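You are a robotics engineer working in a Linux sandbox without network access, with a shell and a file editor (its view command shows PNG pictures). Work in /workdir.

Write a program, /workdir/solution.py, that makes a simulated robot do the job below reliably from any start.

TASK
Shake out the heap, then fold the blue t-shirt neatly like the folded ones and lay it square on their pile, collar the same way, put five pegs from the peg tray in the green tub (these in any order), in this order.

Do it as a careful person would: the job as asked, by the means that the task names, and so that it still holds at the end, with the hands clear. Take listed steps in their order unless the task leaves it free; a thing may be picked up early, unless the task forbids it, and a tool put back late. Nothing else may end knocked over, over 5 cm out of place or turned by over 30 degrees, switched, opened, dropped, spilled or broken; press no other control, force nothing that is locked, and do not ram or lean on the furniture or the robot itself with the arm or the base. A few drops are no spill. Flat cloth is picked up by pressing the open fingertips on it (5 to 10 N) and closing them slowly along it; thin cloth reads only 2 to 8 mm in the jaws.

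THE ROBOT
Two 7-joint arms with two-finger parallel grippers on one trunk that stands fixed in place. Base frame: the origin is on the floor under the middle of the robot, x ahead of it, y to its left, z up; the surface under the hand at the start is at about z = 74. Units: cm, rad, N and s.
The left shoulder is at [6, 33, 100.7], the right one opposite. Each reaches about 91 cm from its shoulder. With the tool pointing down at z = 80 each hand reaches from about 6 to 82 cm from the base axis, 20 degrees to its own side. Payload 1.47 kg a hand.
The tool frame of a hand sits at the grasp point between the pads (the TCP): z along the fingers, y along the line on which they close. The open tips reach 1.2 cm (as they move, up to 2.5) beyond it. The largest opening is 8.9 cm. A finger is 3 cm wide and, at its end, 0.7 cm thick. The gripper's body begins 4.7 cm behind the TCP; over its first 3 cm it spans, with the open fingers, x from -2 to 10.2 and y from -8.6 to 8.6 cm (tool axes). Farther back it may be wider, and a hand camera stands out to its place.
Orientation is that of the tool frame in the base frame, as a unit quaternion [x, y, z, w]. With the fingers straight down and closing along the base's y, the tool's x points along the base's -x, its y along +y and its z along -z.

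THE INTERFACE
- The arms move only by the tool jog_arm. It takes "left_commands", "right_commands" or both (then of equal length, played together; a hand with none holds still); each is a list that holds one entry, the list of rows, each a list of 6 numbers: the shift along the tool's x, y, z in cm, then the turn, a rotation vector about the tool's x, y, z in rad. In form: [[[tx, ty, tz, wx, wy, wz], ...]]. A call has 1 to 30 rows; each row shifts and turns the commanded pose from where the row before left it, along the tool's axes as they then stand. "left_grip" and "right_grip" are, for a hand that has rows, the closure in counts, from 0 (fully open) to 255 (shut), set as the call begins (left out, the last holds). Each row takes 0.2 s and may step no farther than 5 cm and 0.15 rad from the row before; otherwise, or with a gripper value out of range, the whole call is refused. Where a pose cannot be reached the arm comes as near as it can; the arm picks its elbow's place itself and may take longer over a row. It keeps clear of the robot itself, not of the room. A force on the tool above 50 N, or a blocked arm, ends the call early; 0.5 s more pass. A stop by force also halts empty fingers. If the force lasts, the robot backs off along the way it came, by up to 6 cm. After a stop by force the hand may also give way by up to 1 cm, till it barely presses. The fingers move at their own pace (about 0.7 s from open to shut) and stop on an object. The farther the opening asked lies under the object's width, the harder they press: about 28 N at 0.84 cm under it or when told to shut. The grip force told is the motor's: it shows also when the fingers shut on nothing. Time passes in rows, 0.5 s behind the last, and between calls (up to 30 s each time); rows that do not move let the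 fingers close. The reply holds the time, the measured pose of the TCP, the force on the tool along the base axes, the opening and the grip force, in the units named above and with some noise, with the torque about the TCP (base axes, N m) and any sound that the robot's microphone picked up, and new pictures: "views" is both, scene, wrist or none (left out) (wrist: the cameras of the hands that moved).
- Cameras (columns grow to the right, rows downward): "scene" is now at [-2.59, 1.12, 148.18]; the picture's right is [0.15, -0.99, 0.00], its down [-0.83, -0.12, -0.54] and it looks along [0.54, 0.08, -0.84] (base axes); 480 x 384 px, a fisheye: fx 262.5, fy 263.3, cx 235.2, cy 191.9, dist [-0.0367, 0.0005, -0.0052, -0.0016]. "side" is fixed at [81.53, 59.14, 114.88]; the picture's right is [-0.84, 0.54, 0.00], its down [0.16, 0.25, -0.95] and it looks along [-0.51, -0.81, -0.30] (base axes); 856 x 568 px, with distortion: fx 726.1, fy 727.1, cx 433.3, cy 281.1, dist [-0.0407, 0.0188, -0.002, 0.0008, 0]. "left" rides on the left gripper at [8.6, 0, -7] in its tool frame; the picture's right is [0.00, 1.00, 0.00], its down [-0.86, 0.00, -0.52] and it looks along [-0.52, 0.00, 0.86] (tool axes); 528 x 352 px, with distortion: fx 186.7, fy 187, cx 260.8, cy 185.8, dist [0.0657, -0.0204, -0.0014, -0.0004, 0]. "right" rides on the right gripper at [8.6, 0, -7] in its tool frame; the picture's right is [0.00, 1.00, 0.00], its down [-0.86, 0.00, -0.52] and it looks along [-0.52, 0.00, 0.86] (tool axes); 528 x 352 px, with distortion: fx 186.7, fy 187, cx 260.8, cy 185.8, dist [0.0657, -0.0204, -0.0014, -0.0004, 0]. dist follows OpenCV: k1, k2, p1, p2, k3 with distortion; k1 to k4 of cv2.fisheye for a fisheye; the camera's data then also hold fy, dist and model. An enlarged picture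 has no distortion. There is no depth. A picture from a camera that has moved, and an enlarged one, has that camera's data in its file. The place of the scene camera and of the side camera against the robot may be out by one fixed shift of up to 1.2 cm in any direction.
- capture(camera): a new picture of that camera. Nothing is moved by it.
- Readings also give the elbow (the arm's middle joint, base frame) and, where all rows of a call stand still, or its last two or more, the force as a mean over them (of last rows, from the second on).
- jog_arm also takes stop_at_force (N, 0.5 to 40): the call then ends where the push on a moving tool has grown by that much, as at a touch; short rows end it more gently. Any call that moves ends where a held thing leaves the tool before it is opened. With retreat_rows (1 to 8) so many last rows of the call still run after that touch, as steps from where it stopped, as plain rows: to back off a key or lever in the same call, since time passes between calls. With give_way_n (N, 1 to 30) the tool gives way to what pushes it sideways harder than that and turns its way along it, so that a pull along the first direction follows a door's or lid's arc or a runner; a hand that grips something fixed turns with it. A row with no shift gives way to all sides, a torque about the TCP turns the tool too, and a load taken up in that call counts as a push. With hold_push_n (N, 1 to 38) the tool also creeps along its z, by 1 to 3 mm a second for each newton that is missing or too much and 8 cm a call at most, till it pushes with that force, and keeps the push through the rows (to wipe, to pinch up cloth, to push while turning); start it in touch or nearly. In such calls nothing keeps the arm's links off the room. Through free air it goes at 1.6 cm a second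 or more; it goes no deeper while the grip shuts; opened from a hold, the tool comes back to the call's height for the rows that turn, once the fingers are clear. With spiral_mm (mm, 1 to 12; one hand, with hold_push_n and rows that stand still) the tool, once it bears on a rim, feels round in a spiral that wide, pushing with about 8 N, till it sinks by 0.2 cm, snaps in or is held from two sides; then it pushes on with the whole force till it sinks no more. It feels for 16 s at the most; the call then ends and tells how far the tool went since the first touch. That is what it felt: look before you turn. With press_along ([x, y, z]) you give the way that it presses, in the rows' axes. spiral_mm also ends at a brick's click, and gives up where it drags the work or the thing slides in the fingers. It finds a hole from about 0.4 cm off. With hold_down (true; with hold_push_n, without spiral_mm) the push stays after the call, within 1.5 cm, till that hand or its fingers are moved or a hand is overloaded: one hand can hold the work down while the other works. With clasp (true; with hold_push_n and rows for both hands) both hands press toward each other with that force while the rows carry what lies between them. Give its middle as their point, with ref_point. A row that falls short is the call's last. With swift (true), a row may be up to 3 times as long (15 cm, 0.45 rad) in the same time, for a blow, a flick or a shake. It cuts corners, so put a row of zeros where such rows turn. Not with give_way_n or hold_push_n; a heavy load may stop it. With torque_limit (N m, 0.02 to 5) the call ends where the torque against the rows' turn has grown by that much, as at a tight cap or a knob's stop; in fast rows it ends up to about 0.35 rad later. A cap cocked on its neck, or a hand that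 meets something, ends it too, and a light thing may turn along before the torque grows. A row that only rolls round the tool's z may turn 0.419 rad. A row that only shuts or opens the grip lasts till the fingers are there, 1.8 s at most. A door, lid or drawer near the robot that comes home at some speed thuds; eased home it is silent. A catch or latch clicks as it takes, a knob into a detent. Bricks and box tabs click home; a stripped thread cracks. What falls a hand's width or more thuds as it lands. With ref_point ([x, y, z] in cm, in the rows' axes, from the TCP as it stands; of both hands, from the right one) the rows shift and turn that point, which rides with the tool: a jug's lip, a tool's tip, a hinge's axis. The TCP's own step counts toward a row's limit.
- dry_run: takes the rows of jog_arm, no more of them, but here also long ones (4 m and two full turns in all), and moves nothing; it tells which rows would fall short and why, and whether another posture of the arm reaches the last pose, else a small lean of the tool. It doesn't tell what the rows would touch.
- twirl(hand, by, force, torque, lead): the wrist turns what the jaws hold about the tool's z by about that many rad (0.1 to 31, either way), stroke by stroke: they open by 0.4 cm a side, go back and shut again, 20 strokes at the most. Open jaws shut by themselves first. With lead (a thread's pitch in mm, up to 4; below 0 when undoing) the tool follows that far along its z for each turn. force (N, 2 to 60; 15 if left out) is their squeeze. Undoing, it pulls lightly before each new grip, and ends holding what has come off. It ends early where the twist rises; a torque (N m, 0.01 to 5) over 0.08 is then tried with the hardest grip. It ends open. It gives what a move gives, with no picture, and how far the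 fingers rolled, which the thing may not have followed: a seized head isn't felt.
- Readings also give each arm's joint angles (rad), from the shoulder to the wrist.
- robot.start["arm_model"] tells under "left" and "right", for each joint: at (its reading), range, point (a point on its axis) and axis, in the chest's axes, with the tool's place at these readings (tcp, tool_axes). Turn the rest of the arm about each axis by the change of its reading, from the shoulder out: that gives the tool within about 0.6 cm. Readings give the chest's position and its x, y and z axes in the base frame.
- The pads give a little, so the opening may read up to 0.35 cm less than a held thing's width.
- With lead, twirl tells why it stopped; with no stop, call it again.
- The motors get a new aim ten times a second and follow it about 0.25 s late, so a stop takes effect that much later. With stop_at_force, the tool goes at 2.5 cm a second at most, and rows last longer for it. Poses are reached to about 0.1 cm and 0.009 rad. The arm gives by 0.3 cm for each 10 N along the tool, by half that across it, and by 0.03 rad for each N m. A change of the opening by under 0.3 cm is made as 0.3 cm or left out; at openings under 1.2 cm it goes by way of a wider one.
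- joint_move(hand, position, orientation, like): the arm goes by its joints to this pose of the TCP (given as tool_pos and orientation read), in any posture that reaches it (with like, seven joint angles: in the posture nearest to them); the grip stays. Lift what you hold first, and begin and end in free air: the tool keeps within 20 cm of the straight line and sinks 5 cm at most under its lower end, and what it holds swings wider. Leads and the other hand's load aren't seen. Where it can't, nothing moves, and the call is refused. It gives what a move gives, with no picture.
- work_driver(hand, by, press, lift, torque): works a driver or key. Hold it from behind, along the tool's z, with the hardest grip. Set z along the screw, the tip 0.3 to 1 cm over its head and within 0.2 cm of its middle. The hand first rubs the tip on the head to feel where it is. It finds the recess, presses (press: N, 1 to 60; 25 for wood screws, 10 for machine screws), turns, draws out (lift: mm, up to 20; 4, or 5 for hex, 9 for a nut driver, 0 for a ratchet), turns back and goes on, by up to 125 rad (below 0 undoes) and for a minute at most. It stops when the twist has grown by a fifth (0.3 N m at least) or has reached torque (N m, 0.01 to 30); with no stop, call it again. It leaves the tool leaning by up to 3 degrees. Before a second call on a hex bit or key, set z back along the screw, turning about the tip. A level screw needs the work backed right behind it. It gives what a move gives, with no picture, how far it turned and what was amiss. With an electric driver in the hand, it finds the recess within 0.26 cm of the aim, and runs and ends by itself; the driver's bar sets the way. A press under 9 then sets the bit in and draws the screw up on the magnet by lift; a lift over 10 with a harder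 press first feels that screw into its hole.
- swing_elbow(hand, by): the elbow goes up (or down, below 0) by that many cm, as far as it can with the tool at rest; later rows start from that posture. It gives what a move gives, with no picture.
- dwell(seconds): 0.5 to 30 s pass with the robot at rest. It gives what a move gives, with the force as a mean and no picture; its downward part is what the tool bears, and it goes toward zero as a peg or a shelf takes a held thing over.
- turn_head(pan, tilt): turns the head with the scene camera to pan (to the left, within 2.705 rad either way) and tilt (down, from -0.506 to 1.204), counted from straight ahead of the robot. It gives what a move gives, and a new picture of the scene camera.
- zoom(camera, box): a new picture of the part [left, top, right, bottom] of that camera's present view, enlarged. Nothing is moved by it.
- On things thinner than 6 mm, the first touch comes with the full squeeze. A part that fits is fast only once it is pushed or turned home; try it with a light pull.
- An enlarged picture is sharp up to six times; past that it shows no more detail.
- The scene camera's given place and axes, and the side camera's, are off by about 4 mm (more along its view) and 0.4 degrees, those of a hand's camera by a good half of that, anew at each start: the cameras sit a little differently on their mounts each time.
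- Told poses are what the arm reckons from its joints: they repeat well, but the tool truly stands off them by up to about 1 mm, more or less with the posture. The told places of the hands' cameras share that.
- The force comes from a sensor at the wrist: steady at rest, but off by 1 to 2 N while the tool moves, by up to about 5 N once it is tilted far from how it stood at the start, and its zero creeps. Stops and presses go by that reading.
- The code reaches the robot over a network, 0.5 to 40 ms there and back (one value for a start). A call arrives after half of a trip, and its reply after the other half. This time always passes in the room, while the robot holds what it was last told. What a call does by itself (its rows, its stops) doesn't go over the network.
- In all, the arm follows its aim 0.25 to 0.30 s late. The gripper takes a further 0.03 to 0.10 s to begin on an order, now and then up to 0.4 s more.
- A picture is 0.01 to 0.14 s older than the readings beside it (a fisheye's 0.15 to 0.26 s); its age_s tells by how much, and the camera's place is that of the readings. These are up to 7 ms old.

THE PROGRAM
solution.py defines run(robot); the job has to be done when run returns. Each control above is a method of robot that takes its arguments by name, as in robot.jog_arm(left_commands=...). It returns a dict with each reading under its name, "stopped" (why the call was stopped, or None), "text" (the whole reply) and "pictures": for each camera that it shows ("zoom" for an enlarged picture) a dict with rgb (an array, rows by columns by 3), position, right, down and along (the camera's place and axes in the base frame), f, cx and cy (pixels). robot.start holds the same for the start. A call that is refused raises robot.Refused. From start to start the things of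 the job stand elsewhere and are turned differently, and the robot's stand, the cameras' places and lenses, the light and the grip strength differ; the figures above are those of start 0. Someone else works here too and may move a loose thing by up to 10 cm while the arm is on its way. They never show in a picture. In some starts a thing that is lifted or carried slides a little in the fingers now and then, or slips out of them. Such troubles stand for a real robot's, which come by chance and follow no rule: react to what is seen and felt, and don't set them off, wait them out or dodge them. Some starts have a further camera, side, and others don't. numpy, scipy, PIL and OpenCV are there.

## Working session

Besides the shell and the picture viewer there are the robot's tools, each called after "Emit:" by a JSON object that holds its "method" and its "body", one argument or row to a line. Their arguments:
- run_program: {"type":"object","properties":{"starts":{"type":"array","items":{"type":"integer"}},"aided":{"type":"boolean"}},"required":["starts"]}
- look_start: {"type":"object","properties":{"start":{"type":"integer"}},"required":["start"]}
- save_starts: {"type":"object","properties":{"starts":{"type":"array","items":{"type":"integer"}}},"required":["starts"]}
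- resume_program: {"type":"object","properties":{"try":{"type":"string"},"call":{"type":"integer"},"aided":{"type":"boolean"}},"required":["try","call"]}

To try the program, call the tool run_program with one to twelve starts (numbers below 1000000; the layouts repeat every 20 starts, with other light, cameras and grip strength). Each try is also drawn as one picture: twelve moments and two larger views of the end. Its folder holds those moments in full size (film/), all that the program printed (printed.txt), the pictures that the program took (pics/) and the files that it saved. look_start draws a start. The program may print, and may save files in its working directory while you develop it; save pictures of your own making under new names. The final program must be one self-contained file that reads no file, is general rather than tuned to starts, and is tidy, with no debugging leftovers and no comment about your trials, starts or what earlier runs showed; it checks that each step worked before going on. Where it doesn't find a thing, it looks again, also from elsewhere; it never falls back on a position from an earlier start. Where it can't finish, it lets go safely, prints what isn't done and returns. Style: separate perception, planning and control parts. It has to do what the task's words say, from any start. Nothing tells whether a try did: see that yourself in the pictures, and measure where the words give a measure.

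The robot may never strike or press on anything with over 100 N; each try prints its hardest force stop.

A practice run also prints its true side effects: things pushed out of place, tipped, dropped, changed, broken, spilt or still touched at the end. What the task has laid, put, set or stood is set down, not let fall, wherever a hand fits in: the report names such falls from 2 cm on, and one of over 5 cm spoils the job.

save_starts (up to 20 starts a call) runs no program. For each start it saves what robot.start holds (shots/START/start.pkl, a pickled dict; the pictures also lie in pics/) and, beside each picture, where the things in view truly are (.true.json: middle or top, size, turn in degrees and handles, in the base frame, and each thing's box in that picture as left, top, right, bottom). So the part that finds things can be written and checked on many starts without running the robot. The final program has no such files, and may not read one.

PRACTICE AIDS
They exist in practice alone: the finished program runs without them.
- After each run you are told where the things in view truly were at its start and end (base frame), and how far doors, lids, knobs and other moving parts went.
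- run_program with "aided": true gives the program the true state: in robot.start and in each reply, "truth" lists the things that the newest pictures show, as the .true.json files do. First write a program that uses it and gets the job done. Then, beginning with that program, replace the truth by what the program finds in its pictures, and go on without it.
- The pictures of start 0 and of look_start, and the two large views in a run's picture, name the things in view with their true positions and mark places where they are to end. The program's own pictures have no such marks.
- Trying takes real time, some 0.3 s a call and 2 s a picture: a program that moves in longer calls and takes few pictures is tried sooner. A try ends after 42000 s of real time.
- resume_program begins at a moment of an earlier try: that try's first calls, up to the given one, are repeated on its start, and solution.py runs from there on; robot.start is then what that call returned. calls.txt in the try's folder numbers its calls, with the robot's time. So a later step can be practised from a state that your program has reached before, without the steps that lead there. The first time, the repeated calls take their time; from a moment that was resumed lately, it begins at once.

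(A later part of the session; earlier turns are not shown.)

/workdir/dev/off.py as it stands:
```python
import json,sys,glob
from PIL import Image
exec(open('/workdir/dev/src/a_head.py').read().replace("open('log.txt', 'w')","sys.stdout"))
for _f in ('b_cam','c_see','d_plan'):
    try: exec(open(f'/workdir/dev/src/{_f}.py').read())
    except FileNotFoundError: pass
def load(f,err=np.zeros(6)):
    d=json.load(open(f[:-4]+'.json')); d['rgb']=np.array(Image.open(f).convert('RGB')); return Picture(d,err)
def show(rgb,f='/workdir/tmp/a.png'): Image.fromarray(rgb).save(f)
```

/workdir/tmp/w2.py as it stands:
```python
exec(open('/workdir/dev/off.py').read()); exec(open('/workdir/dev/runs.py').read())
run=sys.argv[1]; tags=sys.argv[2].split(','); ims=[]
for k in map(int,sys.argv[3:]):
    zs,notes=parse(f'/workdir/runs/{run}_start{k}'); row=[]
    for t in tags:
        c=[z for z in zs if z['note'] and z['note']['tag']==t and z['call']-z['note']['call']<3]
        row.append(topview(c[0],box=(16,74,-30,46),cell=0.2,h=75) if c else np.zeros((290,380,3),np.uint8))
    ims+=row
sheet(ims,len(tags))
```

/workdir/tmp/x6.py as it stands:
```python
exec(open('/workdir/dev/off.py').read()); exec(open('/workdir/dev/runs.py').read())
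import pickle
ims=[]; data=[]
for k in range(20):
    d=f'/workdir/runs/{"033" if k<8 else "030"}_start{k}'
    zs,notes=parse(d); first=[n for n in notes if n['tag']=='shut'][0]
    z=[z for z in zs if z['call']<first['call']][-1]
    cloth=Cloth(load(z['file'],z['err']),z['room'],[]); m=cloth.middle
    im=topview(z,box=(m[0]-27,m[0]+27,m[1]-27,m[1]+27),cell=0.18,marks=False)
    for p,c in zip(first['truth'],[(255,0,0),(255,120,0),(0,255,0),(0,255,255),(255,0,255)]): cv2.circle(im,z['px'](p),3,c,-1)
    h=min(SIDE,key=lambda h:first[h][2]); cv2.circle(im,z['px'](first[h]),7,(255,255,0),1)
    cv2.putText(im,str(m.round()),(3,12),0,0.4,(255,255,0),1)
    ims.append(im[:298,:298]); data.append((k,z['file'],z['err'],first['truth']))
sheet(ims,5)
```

```bash
cd /workdir && python3 tmp/x1.py 033 released 3 4 5 6 7; cat runs/033_start4/log.txt | cut -c1-260 | head -150
```

```text
survey edge 26.6 top 78.32 pile <[48.7 62.3] 3.6 [34.6 27.3]> tray <[48.6 62.6] 3.0 [36.6 33.7]> pegs <[ 39.5 -26.7] 3.2 [14.7 20.5]> tub <[ 57.  -28.1] 5.7 [11.7 14.5]> middle <[26.6 14.4] 0.0 > lane <[31.1 16.5] 0.0 >
   anchors [array([-2.7, -0.3,  0. ]), array([-0.7, -0.8,  0. ])] [ 1.3  0.4 -0.6] [ 0.4 -0.2 -0.7]
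   pinch [['left', array([48.4, 22.3]), 25.26, 0.0, -0.07]]
[27 38.2s 574] shut L [48.7 22.3 74.7] 0.67 [ 0.4 -0.8  7. ] R [ 42.  -32.1 102. ] 8.88 [-0.2  0.2  0.1] j1j3 [0.1 0.2] [0. 0.]
      hem [[65.8, 16.0, 74.5], [55.2, 13.3, 74.2]] slv [[64.3, 28.2, 75.1], [63.2, 8.9, 74.1]] neck [44.6, 20.1, 74.3] open 0.12 top 86.0
[29 44.7s 765] hang L [ 45.9  18.2 155.4] 0.35 [ 0.   0.1 -1.1] R [ 42. -32. 102.] 8.88 [-0.1  0.1  0.6] j1j3 [0.2 0.3] [0. 0.]
      hem [[42.2, 18.2, 87.0], [46.5, 16.3, 89.6]] slv [[49.0, 27.2, 129.0], [55.6, 20.4, 124.6]] neck [43.0, 19.5, 152.4] open 0.06 top 158.3
[34 58.5s 1112] trailed L [ 42.1  47.9 102.1] 2.56 [ 0.1 -0.1  0. ] R [ 42. -32. 102.] 8.88 [-0.3 -0.1  0.5] j1j3 [-0.2 -0.2] [0. 0.]
      hem [[38.2, 12.2, 74.2], [44.3, 12.3, 74.2]] slv [[83.7, 31.7, 74.1], [73.9, 24.0, 74.1]] neck [77.6, 30.2, 81.4] open 0.23 top 83.6
   pinch [['right', array([35.8, 14. ]), 90.8, 0.0, -0.07]]
[39 66.3s 1296] shut L [ 42.1  47.9 102. ] 2.56 [ 0.2 -0.1 -0.1] R [36.1 14.2 74.5] 0.64 [ 0.8 -0.6  7.8] j1j3 [-0.2 -0.2] [0.6 0.5]
      hem [[36.2, 12.3, 74.1], [43.5, 12.0, 74.2]] slv [[83.7, 31.7, 74.1], [73.8, 24.0, 74.1]] neck [77.5, 30.2, 81.5] open 0.23 top 83.6
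[41 74.1s 1538] hang L [ 42.1  47.9 102. ] 2.56 [ 0.2 -0.2 -0.1] R [ 46.2  10.2 155.5] 0.48 [ 0.  -0.1 -0.7] j1j3 [-0.2 -0.2] [0.6 0.4]
      hem [[45.0, 11.7, 153.9], [42.2, 13.3, 120.8]] slv [[43.3, 13.8, 85.3], [53.1, 14.6, 102.9]] neck [50.8, 4.8, 92.6] open 0.07 top 157.0
[42 79.5s 1684] trailed L [ 42.1  48.  102. ] 2.56 [ 0.2 -0.2  0.1] R [81.6  1.5 94.3] 0.48 [-0.9 -0.2  0.8] j1j3 [-0.2 -0.2] [0.3 0.2]
      hem [[80.2, 2.2, 92.4], [62.4, 4.0, 78.6]] slv [[33.1, 16.3, 74.4], [58.4, 13.1, 74.1]] neck [48.3, 5.1, 74.2] open 0.25 top 96.1
   pinch [['left', array([34.6, 14.8]), -78.0, 0.0, 0.07]]
[47 87.7s 1964] shut L [34.7 14.8 74.3] 0.45 [1.4 0.  6.2] R [81.6  1.5 94.1] 0.48 [-0.3 -0.4  0.2] j1j3 [0.2 0.3] [0.3 0.2]
      hem [[80.2, 2.1, 92.2], [61.4, 4.4, 78.6]] slv [[34.3, 16.1, 74.8], [57.8, 13.3, 74.1]] neck [47.4, 5.1, 74.2] open 0.25 top 95.9
   span 46.09 pull 0.3 slack 0.4
   span 50.04 pull 0.3 slack 0.4
   span 53.92 pull 0.8 slack 0.4
   span 57.28 pull 0.9 slack 0.4
   span 60.23 pull 0.5 slack 0.4
   span 64.17 pull 2.1 slack 0.4
   span 65.31 pull 2.7 slack 0.4
[59 108.1s 2655] two-hand hang L [ 49.5  46.1 146. ] 0.4 [ 0.  -1.2 -0.7] R [ 49.6 -17.4 146. ] 0.45 [-0.2  1.  -0.1] j1j3 [-0.2 -0.1] [0.2 0.1]
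      hem [[48.0, -15.6, 145.7], [49.8, 14.4, 143.1]] slv [[48.3, 46.1, 145.6], [48.8, 10.7, 101.9]] neck [50.9, 39.0, 125.1] open 0.17 top 149.6
[61 116.4s 2997] laid L [80.6 35.4 79. ] 0.4 [ 0.  -0.2 -0.3] R [80.5 -6.7 79.1] 0.45 [-0.3 -0.1  0.6] j1j3 [-0.  0.] [0.3 0.1]
      hem [[79.8, -4.6, 77.0], [73.3, 14.9, 78.3]] slv [[79.4, 35.3, 79.2], [49.4, 10.0, 74.1]] neck [69.3, 40.0, 74.3] open 0.36 top 82.2
   next sleeve
   pinch [['right', array([50.4,  8.5]), 113.39, 0.0, -0.07]]
[68 127.1s 3419] shut L [80.7 35.4 79.1] 0.4 [0.1 0.  0.1] R [50.6  8.7 74.1] 0.4 [-0.6 -1.2  7.5] j1j3 [-0.  0.] [0.5 0.4]
      hem [[84.2, -5.4, 75.0], [73.1, 14.9, 78.1]] slv [[79.4, 35.3, 79.3], [49.8, 10.5, 74.9]] neck [68.9, 39.3, 74.2] open 0.36 top 82.4
   span 40.53 pull 0.2 slack 0.1
   span 44.57 pull -0.0 slack 0.1
   span 48.56 pull 0.8 slack 0.1
   span 51.74 pull 0.3 slack 0.1
   span 55.77 pull 1.2 slack 0.1
   span 58.02 pull 3.6 slack 0.1
[79 146.3s 3928] two-hand hang L [ 49.4  42.5 145.9] 0.4 [ 0.3 -1.  -0.5] R [ 49.2 -13.7 145.9] 0.35 [-0.3  0.5 -0.7] j1j3 [-0.1 -0.1] [0.4 0.1]
      hem [[49.8, -8.5, 95.1], [55.1, 36.0, 95.1]] slv [[48.1, 42.5, 145.6], [50.6, -14.2, 147.8]] neck [46.6, 20.3, 138.1] open 0.14 top 149.2
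[81 156.0s 4225] laid L [80.5 35.4 79. ] 0.4 [0.  0.  0.4] R [80.6 -6.5 78.9] 0.35 [ 0.1 -0.1  0.3] j1j3 [-0. -0.] [0.3 0. ]
      hem [[39.4, -10.3, 74.2], [38.8, 33.9, 74.2]] slv [[79.3, 35.3, 79.3], [82.5, -6.7, 80.4]] neck [72.8, 20.4, 76.9] open 0.62 top 82.1
   next HEM
   pinch [['left', array([40.5, 33.4]), -135.2, 0.0, 0.07], ['right', array([40.4, -8.8]), 134.8, 0.0, -0.07]]
[89 174.3s 4460] shut L [40.8 33.2 74.2] 0.35 [ 0.6 -1.   6.8] R [40.7 -8.6 74.2] 0.35 [-0.1  0.4  6.8] j1j3 [ 0. -0.] [0.3 0.3]
      hem [[41.3, -9.3, 74.6], [40.7, 33.3, 74.2]] slv [[85.8, 44.9, 75.2], [82.1, -12.0, 77.1]] neck [72.7, 20.3, 76.9] open 0.66 top 79.2
   span 41.51 pull 0.5 slack 0.6
   span 43.07 pull 2.4 slack 0.6
   span 44.25 pull 4.6 slack 0.6
[96 187.8s 4801] hem hang L [ 50.1  38.4 146.1] 0.35 [ 0.  -2.2 -0.8] R [ 50.   -5.5 146.1] 0.32 [ 0.1  2.  -0.2] j1j3 [-0.1 -0. ] [0.4 0.3]
      hem [[49.9, -6.3, 146.0], [50.1, 38.3, 146.0]] slv [[49.5, 42.5, 92.7], [46.2, -4.3, 95.1]] neck [50.8, 18.3, 83.8] open 0.09 top 148.3
[98 196.5s 4979] hem lay L [84.2 38.3 88.3] 0.35 [-0.4 -1.6  1. ] R [84.2 -5.5 88.5] 0.32 [-0.3  1.1  1.2] j1j3 [-0.1  0. ] [0.2 0.2]
      hem [[83.6, -6.2, 88.5], [84.2, 38.1, 88.3]] slv [[40.0, 42.8, 75.1], [41.7, -9.6, 75.0]] neck [29.6, 17.9, 74.3] open 0.76 top 91.4
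   collar [28.2 17.8]
   body <[28.2 17.8] -1.8 > width 46.5 shoulders [27.14, 29.05]
   FACING 0.0421 truth front True
[103 214.6s 5462] sideways L [75.8 -6.9 76.3] 0.35 [-1.5 -0.1  0.1] R [32.1 -6.8 76.4] 0.32 [ 1.1 -0.2  0.2] j1j3 [0.5 0.1] [0.4 0.4]
      hem [[31.8, -6.4, 76.8], [75.8, -6.9, 76.2]] slv [[59.3, 37.9, 74.6], [44.2, -9.9, 74.8]] neck [51.6, 15.5, 74.4] open 0.47 top 79.0
   pinch [['left', array([34.3, -9.3]), -42.22, 0.0, 0.07], ['right', array([76.9, -7.3]), 183.25, 0.25, 0.0]]
[114 240.3s 5848] shut L [34.7 -9.4 74.1] 0.29 [0.  0.5 7.5] R [77.2 -6.8 74.4] 0.35 [-1.1  0.1  6.7] j1j3 [0.5 0.5] [0.2 0.2]
      hem [[34.4, -9.1, 75.3], [75.0, -7.0, 75.5]] slv [[59.4, 37.5, 74.7], [44.3, -10.5, 74.7]] neck [51.6, 15.2, 74.5] open 0.48 top 78.9
   span 42.31 pull 0.2 slack 0.5
   span 43.97 pull 1.4 slack 0.5
   span 45.29 pull 3.8 slack 0.5
[122 256.4s 6215] hem hang L [ 50.1  38.9 146.2] 0.29 [ 0.  -1.7 -0.4] R [ 50.   -5.9 146. ] 0.32 [-0.4  1.  -0.5] j1j3 [ 0.  -0.3] [0.5 0.1]
      hem [[49.3, 39.1, 147.2], [48.9, -5.0, 147.9]] slv [[54.1, -6.5, 93.2], [51.8, 40.4, 93.9]] neck [49.9, 15.1, 83.2] open 0.09 top 149.3
[124 264.2s 6374] hem lay L [84.2 38.9 88.4] 0.29 [ 0.1 -1.5  0.9] R [84.1 -5.8 88.3] 0.32 [-0.1  1.1  1.5] j1j3 [ 0.  -0.2] [0.3 0.1]
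      hem [[83.6, 39.3, 89.5], [84.1, -4.7, 90.4]] slv [[44.7, -6.1, 74.1], [42.1, 40.5, 74.8]] neck [28.3, 14.8, 74.2] open 0.8 top 92.1
   collar [27.3 14.9]
   body <[27.3 14.9] 3.3 > width 47.66 shoulders [27.14, 26.75]
   FACING 0.0072 truth front False
   no room, lane <[34.9 17.8] 0.0 >
   span 42.5 pull 0.2 slack 0.4
   span 44.08 pull 1.1 slack 0.4
   span 45.55 pull 4.0 slack 0.4
[133 277.5s 6612] hem hang L [ 50.   40.2 145.9] 0.29 [ 0.  -1.8 -0.5] R [ 49.9  -4.8 145.9] 0.32 [-0.5  1.6 -0.7] j1j3 [ 0.  -0.2] [0.4 0.3]
      hem [[49.2, 40.5, 147.0], [48.8, -3.9, 147.9]] slv [[54.0, -3.6, 93.3], [52.5, 42.4, 93.4]] neck [50.3, 16.1, 82.9] open 0.09 top 149.3
[134 284.4s 6721] hem lay L [85.  40.2 88. ] 0.29 [ 0.1 -2.   0. ] R [85.  -4.9 88. ] 0.32 [-0.1  1.2 -0.5] j1j3 [ 0.  -0.2] [0.3 0.1]
      hem [[84.3, 40.6, 89.1], [84.8, -3.8, 90.2]] slv [[47.6, -4.7, 74.2], [45.9, 41.9, 74.7]] neck [31.6, 16.1, 74.2] open 0.77 top 91.8
   collar [31.7 15.2]
   body <[31.7 15.2] 4.8 > width 47.38 shoulders [27.51, 27.08]
   FACING 0.0080 truth front False
   beyond [0.8 0.8 1.  1.1 1.3 1.5 1.4 1.6 1.7 1.9 2.1 2.2 2.2 2.3 2.4 2.4 2.5 2.5 2.5]
   overshoot {'left': 2.35, 'right': 1.25} further {'left': -8, 'right': -8} tension 0.76
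   beyond [-0.6 -0.6 -0.5 -0.3 -0.2 -0.   0.1  0.1  0.2  0.4  0.6  0.7  0.7  0.8  0.7  0.9  0.8  1.   0.9]
   overshoot {'left': 0.79, 'right': -0.2} further {'left': -4.01, 'right': -5.88} tension 0.89
   beyond [-0.9 -0.8 -0.9 -0.9 -0.7 -0.5 -0.4 -0.2 -0.3 -0.1  0.  -0.   0.   0.1  0.2  0.4  0.5  0.4  0.3]
   overshoot {'left': 0.23, 'right': -0.62} further {'left': -2.67, 'right': -6.22} tension 0.72
[149 303.3s 6994] crossed L [ 42.   48.  102.1] 2.4 [ 0.2 -0.3  0. ] R [ 42. -32. 102.] 2.32 [-0.3 -0.1  0.1] j1j3 [-0.2 -0.2] [0. 0.]
      hem [[37.4, 35.6, 76.5], [41.8, -6.1, 76.3]] slv [[47.4, -4.8, 74.1], [46.0, 41.9, 74.7]] neck [31.6, 16.2, 74.2] open 0.5 top 77.8
   located [31.5 15. ] [35.84, 0.04]
   folded <[31.5 15. ] 2.5 > length 35.87 [35.43, 35.92, 35.9, 35.63, 35.75] left [19.21, 28.38, 30.17, -25.85, 29.47, 25.01, 25.27] right [18.77, 24.62, 25.85, 25.92, 26.61, 23.07, 23.28]
   pinch [['left', array([44.5, -9.6]), -39.34, 0.65, 0.2], ['right', array([65.9, -5.9]), 2.49, 0.0, 0.07]]
[155 314.0s 7113] shut L [ 45.1 -10.   75.2] 0.4 [0.9 0.5 8. ] R [65.5 -5.6 74.3] 0.32 [-0.4  0.6  7.4] j1j3 [-1.6  2.5] [0.3 0.2]
      hem [[37.5, 34.4, 76.3], [42.3, -7.3, 76.2]] slv [[46.8, -6.6, 74.1], [46.3, 41.5, 74.7]] neck [31.4, 15.2, 74.2] open 0.5 top 77.7
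   track <[31.  14.3] -1.8 > fit 13 of 171 collar None
   track <[29.5 16.3] -2.3 > fit 3 of 171 collar None
   track <[31.5 15. ] 2.5 > fit 0 of 171 collar None
   track <[31.5 15. ] 2.5 > fit 0 of 171 collar None
[164 319.7s 7235] sleeve out L [ 46.8 -17.3  79.8] 0.35 [ 1.3  0.8 -0.3] R [65.7 -6.1 75.6] 0.29 [-0.9 -1.3  0.4] j1j3 [-1.7  2.6] [0.3 0.2]
      hem [[34.7, 25.8, 76.2], [44.2, -14.4, 80.7]] slv [[47.0, -14.5, 75.1], [42.8, 34.9, 74.8]] neck [30.5, 6.3, 74.4] open 0.48 top 80.8
   places {'right': array([ 7.1, 33.4]), 'left': array([20. , 13.9])}
[165 324.6s 7343] slid L [ 47.2 -24.4  82.9] 0.35 [2.5 1.7 0. ] R [ 65.4 -10.9  82.8] 0.29 [-2.4 -2.1  0. ] j1j3 [-1.3  2.1] [0.3 0.1]
      hem [[33.7, 17.0, 76.2], [45.1, -21.1, 83.7]] slv [[46.7, -24.5, 76.8], [41.4, 26.5, 74.8]] neck [30.4, -2.5, 74.2] open 0.47 top 84.4
   shift 9.69 expected <[31.5  5.3] 2.5 >
   track <[29.6 -0.5] 3.7 > fit 52 of 171 collar None
   track <[29.2 -3.1] 5.7 > fit 47 of 171 collar [29.1 -1.9]
   beyond [-5.2 -5.2 -5.3 -5.2 -4.9 -4.8 -5.1 -5.1 -4.5 -4.  -3.6 -3.1 -2.5 -2.2]
   overshoot {'right': -3.35, 'left': -4.87} further {'left': -2, 'right': -2} tension 11.17
   track <[28.4 -2.6] 5.1 > fit 80 of 171 collar None
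   beyond [  0.1   0.8   1.6   2.    2.2   2.6   3.    3.5   5.2   5.2   4.2   3.9   4.  -38.3]
   overshoot {'right': 4.12, 'left': 2.55} further {'left': -12.0, 'right': -9.69} tension 3.9
   track <[28.6 -3.2] 5.6 > fit 51 of 171 collar None
   beyond [-2.3 -2.1 -1.9 -1.3 -0.8 -0.8 -0.6 -0.5 -0.1 -0.2 -0.1 -0.1 -0.  -0.1]
   overshoot {'right': -0.2, 'left': -1.04} further {'left': -7.66, 'right': -2.69} tension 0.73
   track <[27.9 -2.4] 4.0 > fit 77 of 171 collar None
   beyond [0.  0.8 1.3 1.6 2.  2.1 2.3 2.6 3.4 3.7 2.8 2.3 2.3 2.1]
   overshoot {'right': 2.55, 'left': 1.92} further {'left': -11.42, 'right': -5.03} tension 0.7
   track <[28.3 -3.2] 5.0 > fit 53 of 171 collar None
   beyond [-1.9 -1.8 -1.4 -1.  -0.5 -0.3 -0.2 -0.2  0.1 -0.  -0.4 -0.6 -0.8 -1.2]
   overshoot {'right': -0.56, 'left': -0.74} further {'left': -8.15, 'right': -0.7} tension 0.49
[182 353.1s 7850] side right L [ 42.   48.  102.1] 2.37 [ 0.3 -0.7  0. ] R [ 42.1 -32.  102. ] 2.37 [-0.1 -0.5  0.4] j1j3 [-0.2 -0.2] [0. 0.]
      hem [[33.5, 17.5, 76.2], [38.3, -3.0, 76.6]] slv [[41.7, -7.9, 77.5], [41.9, 26.2, 74.7]] neck [28.2, -1.5, 74.2] open 0.41 top 79.2
   located [27.7 -1.8] [36.26, -0.0]
   folded <[27.7 -1.8] 5.0 > length 36.26 [35.92, 36.35, 36.3, 35.76, nan] left [17.09, 26.85, 29.65, 30.3, 29.16, 23.91, 23.81] right [12.23, 13.42, 14.57, 15.01, 15.39, 14.86, 14.71]
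   pinch [['right', array([37.9, 27.6]), 53.63, 0.65, -0.2], ['left', array([59.2, 24. ]), 5.04, 0.0, -0.07]]
[188 365.2s 7949] shut L [58.9 23.7 74.3] 0.51 [-1.2 -0.6  8.4] R [38.5 28.1 74.9] 0.35 [ 0.7 -1.7  7. ] j1j3 [0.1 0.1] [-1.6  2.7]
      hem [[33.4, 18.8, 76.2], [38.9, -2.0, 76.6]] slv [[42.4, -6.8, 77.5], [41.6, 27.3, 74.1]] neck [28.9, -0.6, 74.2] open 0.4 top 79.2
   track <[27.5  0.4] 7.4 > fit 39 of 134 collar None
[191 367.4s 7988] sleeve out L [59.  24.1 75.7] 0.48 [-1.4  0.4  0.4] R [38.3 29.6 79.9] 0.35 [ 2.2 -1.2 -0.7] j1j3 [0.1 0.1] [-1.6  2.7]
      hem [[33.9, 19.6, 78.0], [38.3, -0.1, 76.6]] slv [[41.8, -5.0, 77.5], [40.2, 30.2, 76.2]] neck [28.5, 1.6, 74.2] open 0.39 top 81.4
   places {'left': array([  7.7, -33.6]), 'right': array([ 14.6, -14.4])}
[199 383.0s 8173] side left L [ 42.  48. 102.] 2.4 [ 0.5 -0.4  0. ] R [ 42. -32. 102.] 2.37 [ 0.4 -0.5  0.3] j1j3 [-0.2 -0.2] [0. 0.]
      hem [[36.1, 10.5, 77.0], [38.1, -0.5, 76.0]] slv [[41.6, -5.1, 77.1], [44.5, 6.2, 77.5]] neck [28.1, 1.1, 74.2] open 0.29 top 79.5
   packet <[45.7  1.7] 6.0 [36.3 27.6]> collar [27.6  0.7] gap 1.03
   pile <[48.8 62.4] 3.4 [34.5 27.3]> tray <[48.8 62.6] 2.3 [36.5 33.8]>
[207 394.2s 8188] rim L [35.5 45.2 74.6] 0.45 [-2.6 -0.9  0.9] R [ 42. -32. 102.] 2.37 [-0.5 -0.5  0.4] j1j3 [-0.3 -0. ] [0. 0.]
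      hem [[36.1, 10.5, 77.0], [38.1, -0.5, 76.0]] slv [[41.6, -5.1, 77.1], [44.5, 6.2, 77.5]] neck [28.1, 1.1, 74.2] open 0.29 top 79.5
[209 414.9s 8240] slid tray L [72.1 33.3 74.7] 0.45 [-4.4 -1.1  3.8] R [ 42. -32. 102.] 2.37 [ 0.1 -0.3  0.4] j1j3 [-0.   0.1] [0. 0.]
      hem [[36.1, 10.5, 77.0], [38.1, -0.5, 76.0]] slv [[41.6, -5.1, 77.1], [44.5, 6.2, 77.5]] neck [28.1, 1.1, 74.2] open 0.29 top 79.5
   torque [-0.21, 0.24, -0.56] True None
[215 424.1s 8252] rim L [51.4 63.1 74.6] 0.48 [ 2.4 -1.8  0.4] R [ 42. -32. 102.] 2.37 [-0.6 -0.2  0.2] j1j3 [-0.3 -0.3] [0. 0.]
      hem [[36.1, 10.5, 77.0], [38.1, -0.5, 76.0]] slv [[41.6, -5.1, 77.1], [44.5, 6.2, 77.5]] neck [28.1, 1.1, 74.2] open 0.29 top 79.5
[217 437.0s 8287] slid tray L [37.8 39.2 74.7] 0.48 [1.6 8.3 6.9] R [ 42. -32. 102.] 2.37 [-0.3 -0.4  0. ] j1j3 [-0.1 -0.1] [0. 0.]
      hem [[36.1, 10.5, 77.0], [38.1, -0.5, 76.0]] slv [[41.6, -5.1, 77.1], [44.5, 6.2, 77.5]] neck [28.1, 1.1, 74.2] open 0.29 top 79.5
   torque [0.24, 0.05, 0.55] True None
[223 449.1s 8302] rim L [71.4 38.5 74.5] 0.45 [-2.2 -0.9  0.8] R [ 42. -32. 102.] 2.37 [-0.4 -0.6  0.5] j1j3 [-0. -0.] [0. 0.]
      hem [[36.1, 10.5, 77.0], [38.1, -0.5, 76.0]] slv [[41.6, -5.1, 77.1], [44.5, 6.2, 77.5]] neck [28.1, 1.1, 74.2] open 0.29 top 79.5
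```

View /workdir/tmp/a.png

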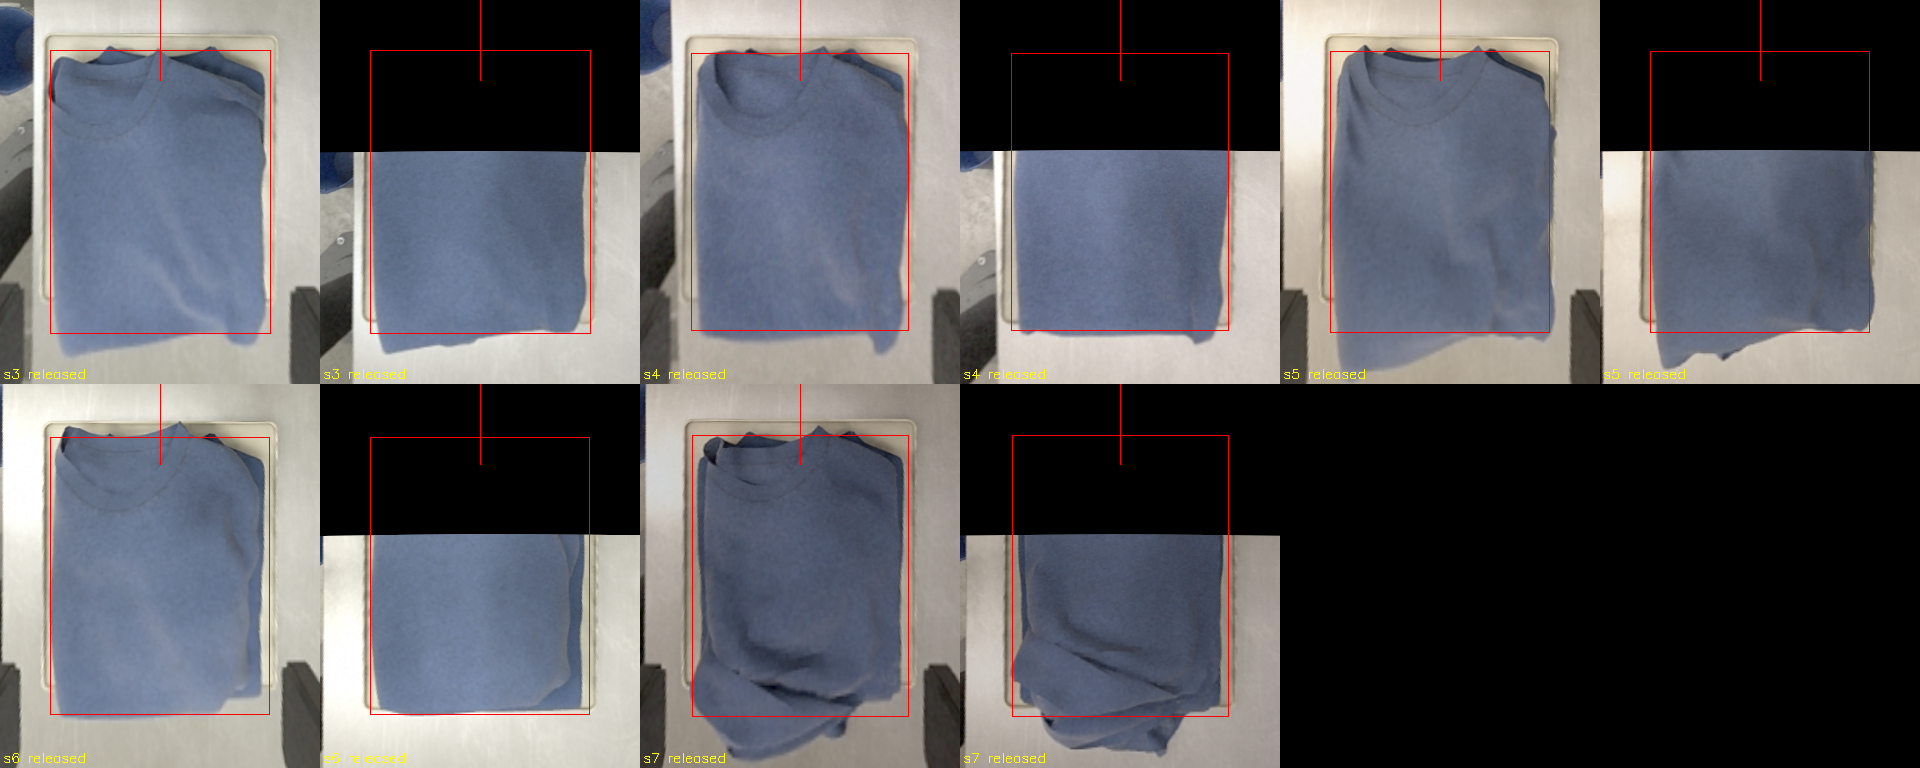

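```bash
cd /workdir && grep -n -A16 "def pinch(self" dev/src_v3/e_ctl.py; cat tmp/x8.py; cat dev/arm.py; cat tmp/x7.py | head -50
```

```text
189:    def pinch(self, pinches, push=7):
190-        """Presses the fingertips on the cloth and shuts them along it; a hand that gets nothing tries further in."""
191-        log('   pinch', [(p.hand, p.aim[:2], np.degrees(p.aim[3]), p.lean, p.aim[5]) for p in pinches])  #DEV
192-        self.take_posture({pinch.hand: pinch.aim + vec(0, 0, 15, 0, 0, 0) for pinch in pinches})
193-        for attempt in range(3):
194-            near = {pinch.hand: pinch.aim + vec(*-0.8 * attempt * pinch.outward, 1.2 + 1.6 * np.sin(pinch.lean), 0, 0, 0)
195-                    for pinch in pinches}
196-            self.move({hand: goal + vec(0, 0, 4, 0, 0, 0) for hand, goal in near.items()}, near,
197-                      jaws={pinch.hand: pinch.opening for pinch in pinches})
198-            down = unit(-sum(self.pose(hand)[1][2] for hand in near)).tolist()
199-            self.still(near, 6, hold_push_n=push, press_along=down)
200-            self.still(near, 6, jaws=0, hold_push_n=push, press_along=down)
201-            self.note('shut')  #DEV
202-            self.holding |= {hand for hand in near if self.opening(hand) > 0.1}
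203-            pinches = [pinch for pinch in pinches if pinch.hand not in self.holding]
204-            if not pinches:
205-                return
exec(open('/workdir/tmp/x3.py').read().split("if __name__=='__main__':\n  for pt")[0])
CAM=vec(-2.6,1.1,148)
def hidden(points,al,ar):
    P=np.vstack([dense('left',al),dense('right',ar)]); r=np.where(np.r_[np.arange(len(P)//2),np.arange(len(P)//2)]<75,7,4)
    rays=at_height(points,75)-CAM; rays/=np.linalg.norm(rays,axis=1,keepdims=True)
    d=np.linalg.norm(np.cross(rays[:,None],(P-CAM)[None]),axis=2); return (d<r).any(1)
def sim(hand,cx,cy,lean,su,sv,offset,seed=None,shift=0,verbose=False):
    side=SIDE[hand]; o=OTHER[hand]; frame=Frame((cx,cy),0.05)
    corner=Pinch(hand,frame.at(33.6,side*22.4),side*frame.v,yaw=frame.yaw,opening=4.4,z=TABLE+.3)
    sl=Pinch(o,frame.at(su,side*sv),unit(side*frame.v-0.5*frame.u),opening=4.4,lean=lean)
    flap=Flap(frame,Frame((0,side*offset),side*QUARTER),(0,1),2)
    flap.hold(hand,corner.point-1.8*corner.outward,*corner.aim[3:5]); flap.hold(o,sl.point+4*unit(side*frame.v+.25*frame.u),*sl.aim[3:5])
    path=[{hand:corner.aim+vec(0,0,15,0,0,0),o:sl.aim+vec(0,0,12.4,0,0,0)},{hand:corner.aim,o:sl.aim},flap.aims(1,0.2)]
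    if shift:
        path.append({h:g+vec(0,-shift,8,0,0,0) for h,g in flap.aims(1,0).items()}); flap.shirt=Frame(frame.origin-[0,shift],frame.yaw)
    path+=[flap.aims(*a) for a in ((0,.85),(-.55,.5),(-1,.12))]
    A={}
    for h in SIDE:
        s=ang(h,path[0][h]) if h==hand or seed is None else seed(h,path[1][h],path[0][h])
        A[h]=[s]+drift(h,s,[p[h] for p in path],12)
    cl=[clear(None,None,a,b)[0] for a,b in zip(A['left'],A['right'])]
    rest=np.array([(u,-side*(23.3 if u>10 else 7+1.6*u)) for u in range(0,36,2)]+[(36,-side*v) for v in range(0,23,2)]+[(0,-side*v) for v in range(0,7,2)],float)
    crease=np.array([(u,side*offset) for u in range(7,35,2)],float)
    v1=1-hidden(frame.at(*rest.T),A['left'][2],A['right'][2]).mean(); v2=1-hidden(flap.shirt.at(*rest.T),A['left'][-1],A['right'][-1]).mean(); v3=1-hidden(flap.shirt.at(*crease.T),A['left'][-1],A['right'][-1]).mean()
    m=min(np.minimum(np.array(A[h])-R[:,0],R[:,1]-np.array(A[h])).min() for h in SIDE)
    return f'r{sl.radius:.0f} clear {min(cl)} vis {v1:.2f} {v2:.2f} {v3:.2f} margin {m:.2f} j {np.round(A[o][1],1)} end {np.round(A[o][-1],1)}'
if __name__=='__main__':
  for lean in (0.65,0.5,0.35):
    print('lean',lean)
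    for cx,cy,su,sv in ((30,0,15,26),(30,8,14,25),(28,12,12,23),(31,17,15,26),(26,17,12,23)):
        print('  R',cx,cy,sim('right',cx,cy,lean,su,sv,9.6,shift=max(cy-6,0)))
    for cx,cy,su,sv in ((30,-3,15,28),(26,-3,12,26),(30,6,15,28),(26,3,12,26)):
        print('  L',cx,cy,sim('left',cx,cy,lean,su,sv,14.5))
import pickle
ST=pickle.load(open('/workdir/shots/13/start.pkl','rb'))
def chain(hand,angles):
    model=ST['arm_model'][hand]; spin,shift,pts=np.eye(3),vec(*ST['chest position']),[]
    for point,axis,change in zip(np.array(model['point']),np.array(model['axis']),np.array(angles)-model['at']):
        pts.append(spin@point+shift); own=turn(unit(axis)*change); shift,spin=shift+spin@(point-own@point),spin@own
    A=spin@np.transpose(model['tool_axes']); tcp=spin@model['tcp']+shift
    return np.array(pts+[tcp]),A
def dense(hand,angles):
    p,A=chain(hand,angles); P=np.vstack([np.linspace(a,b,15) for a,b in zip(p[1:-1],p[2:])]+[np.linspace(p[-1]-7*A[:,2],p[-1]+A@vec(8,0,-7),5)])
    return P
def ang(hand,g): return solve_arm(hand,ST['arm_model'][hand],ST['chest position'],g)
def clear(gl,gr,al=None,ar=None):
    L=dense('left',ang('left',gl) if al is None else al); R=dense('right',ang('right',gr) if ar is None else ar)
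    d=np.linalg.norm(L[:,None]-R[None],axis=2); i,j=np.unravel_index(d.argmin(),d.shape)
    return round(float(d.min()),1),L[i],R[j]
exec(open('/workdir/dev/off.py').read()); exec(open('/workdir/dev/runs.py').read())
import pickle
N='ROGCN'; rows=[]
for name,n,held,T,tips,cd,z in pickle.load(open('/workdir/tmp/laid.pkl','rb')):
    cloth=Cloth.__new__(Cloth); cloth.__dict__=cd
    mid=(tips['left']+tips['right'])[:2]/2; half=norm(tips['left']-tips['right'])/2
    near=lambda p:(lambda dd:N[dd.argmin()]+('%d'%dd.min() if dd.min()>5.5 else ''))(distances(T[:,:2],p[:2]))
    x,y=(cloth.all-mid).T
    out=[(s*y[(x<-11)]).max()-half if (x<-11).any() else np.nan for s in (1,-1)]
    f=Frame(mid,0)
    rows.append((near(tips['left'])+'+'+near(tips['right']),name,n,'out',np.array(out),'diff %.1f'%(out[0]-out[1]),'depth',np.array([cloth.reach(f,0,-1,v,1.5) for v in (16,8,0,-8,-16)]),'HEM' if find_hem(cloth,mid) else ''))
for r in sorted(rows,key=lambda r:r[0]): print(*r)
```

```bash
cd /workdir && python3 tmp/x6.py && python3 tmp/w2.py 033 "crossed,side right,side left" 3 4 5 6 7 && cp tmp/a.png tmp/b.png && python3 tmp/x6.py
```

```text
(no output)
```

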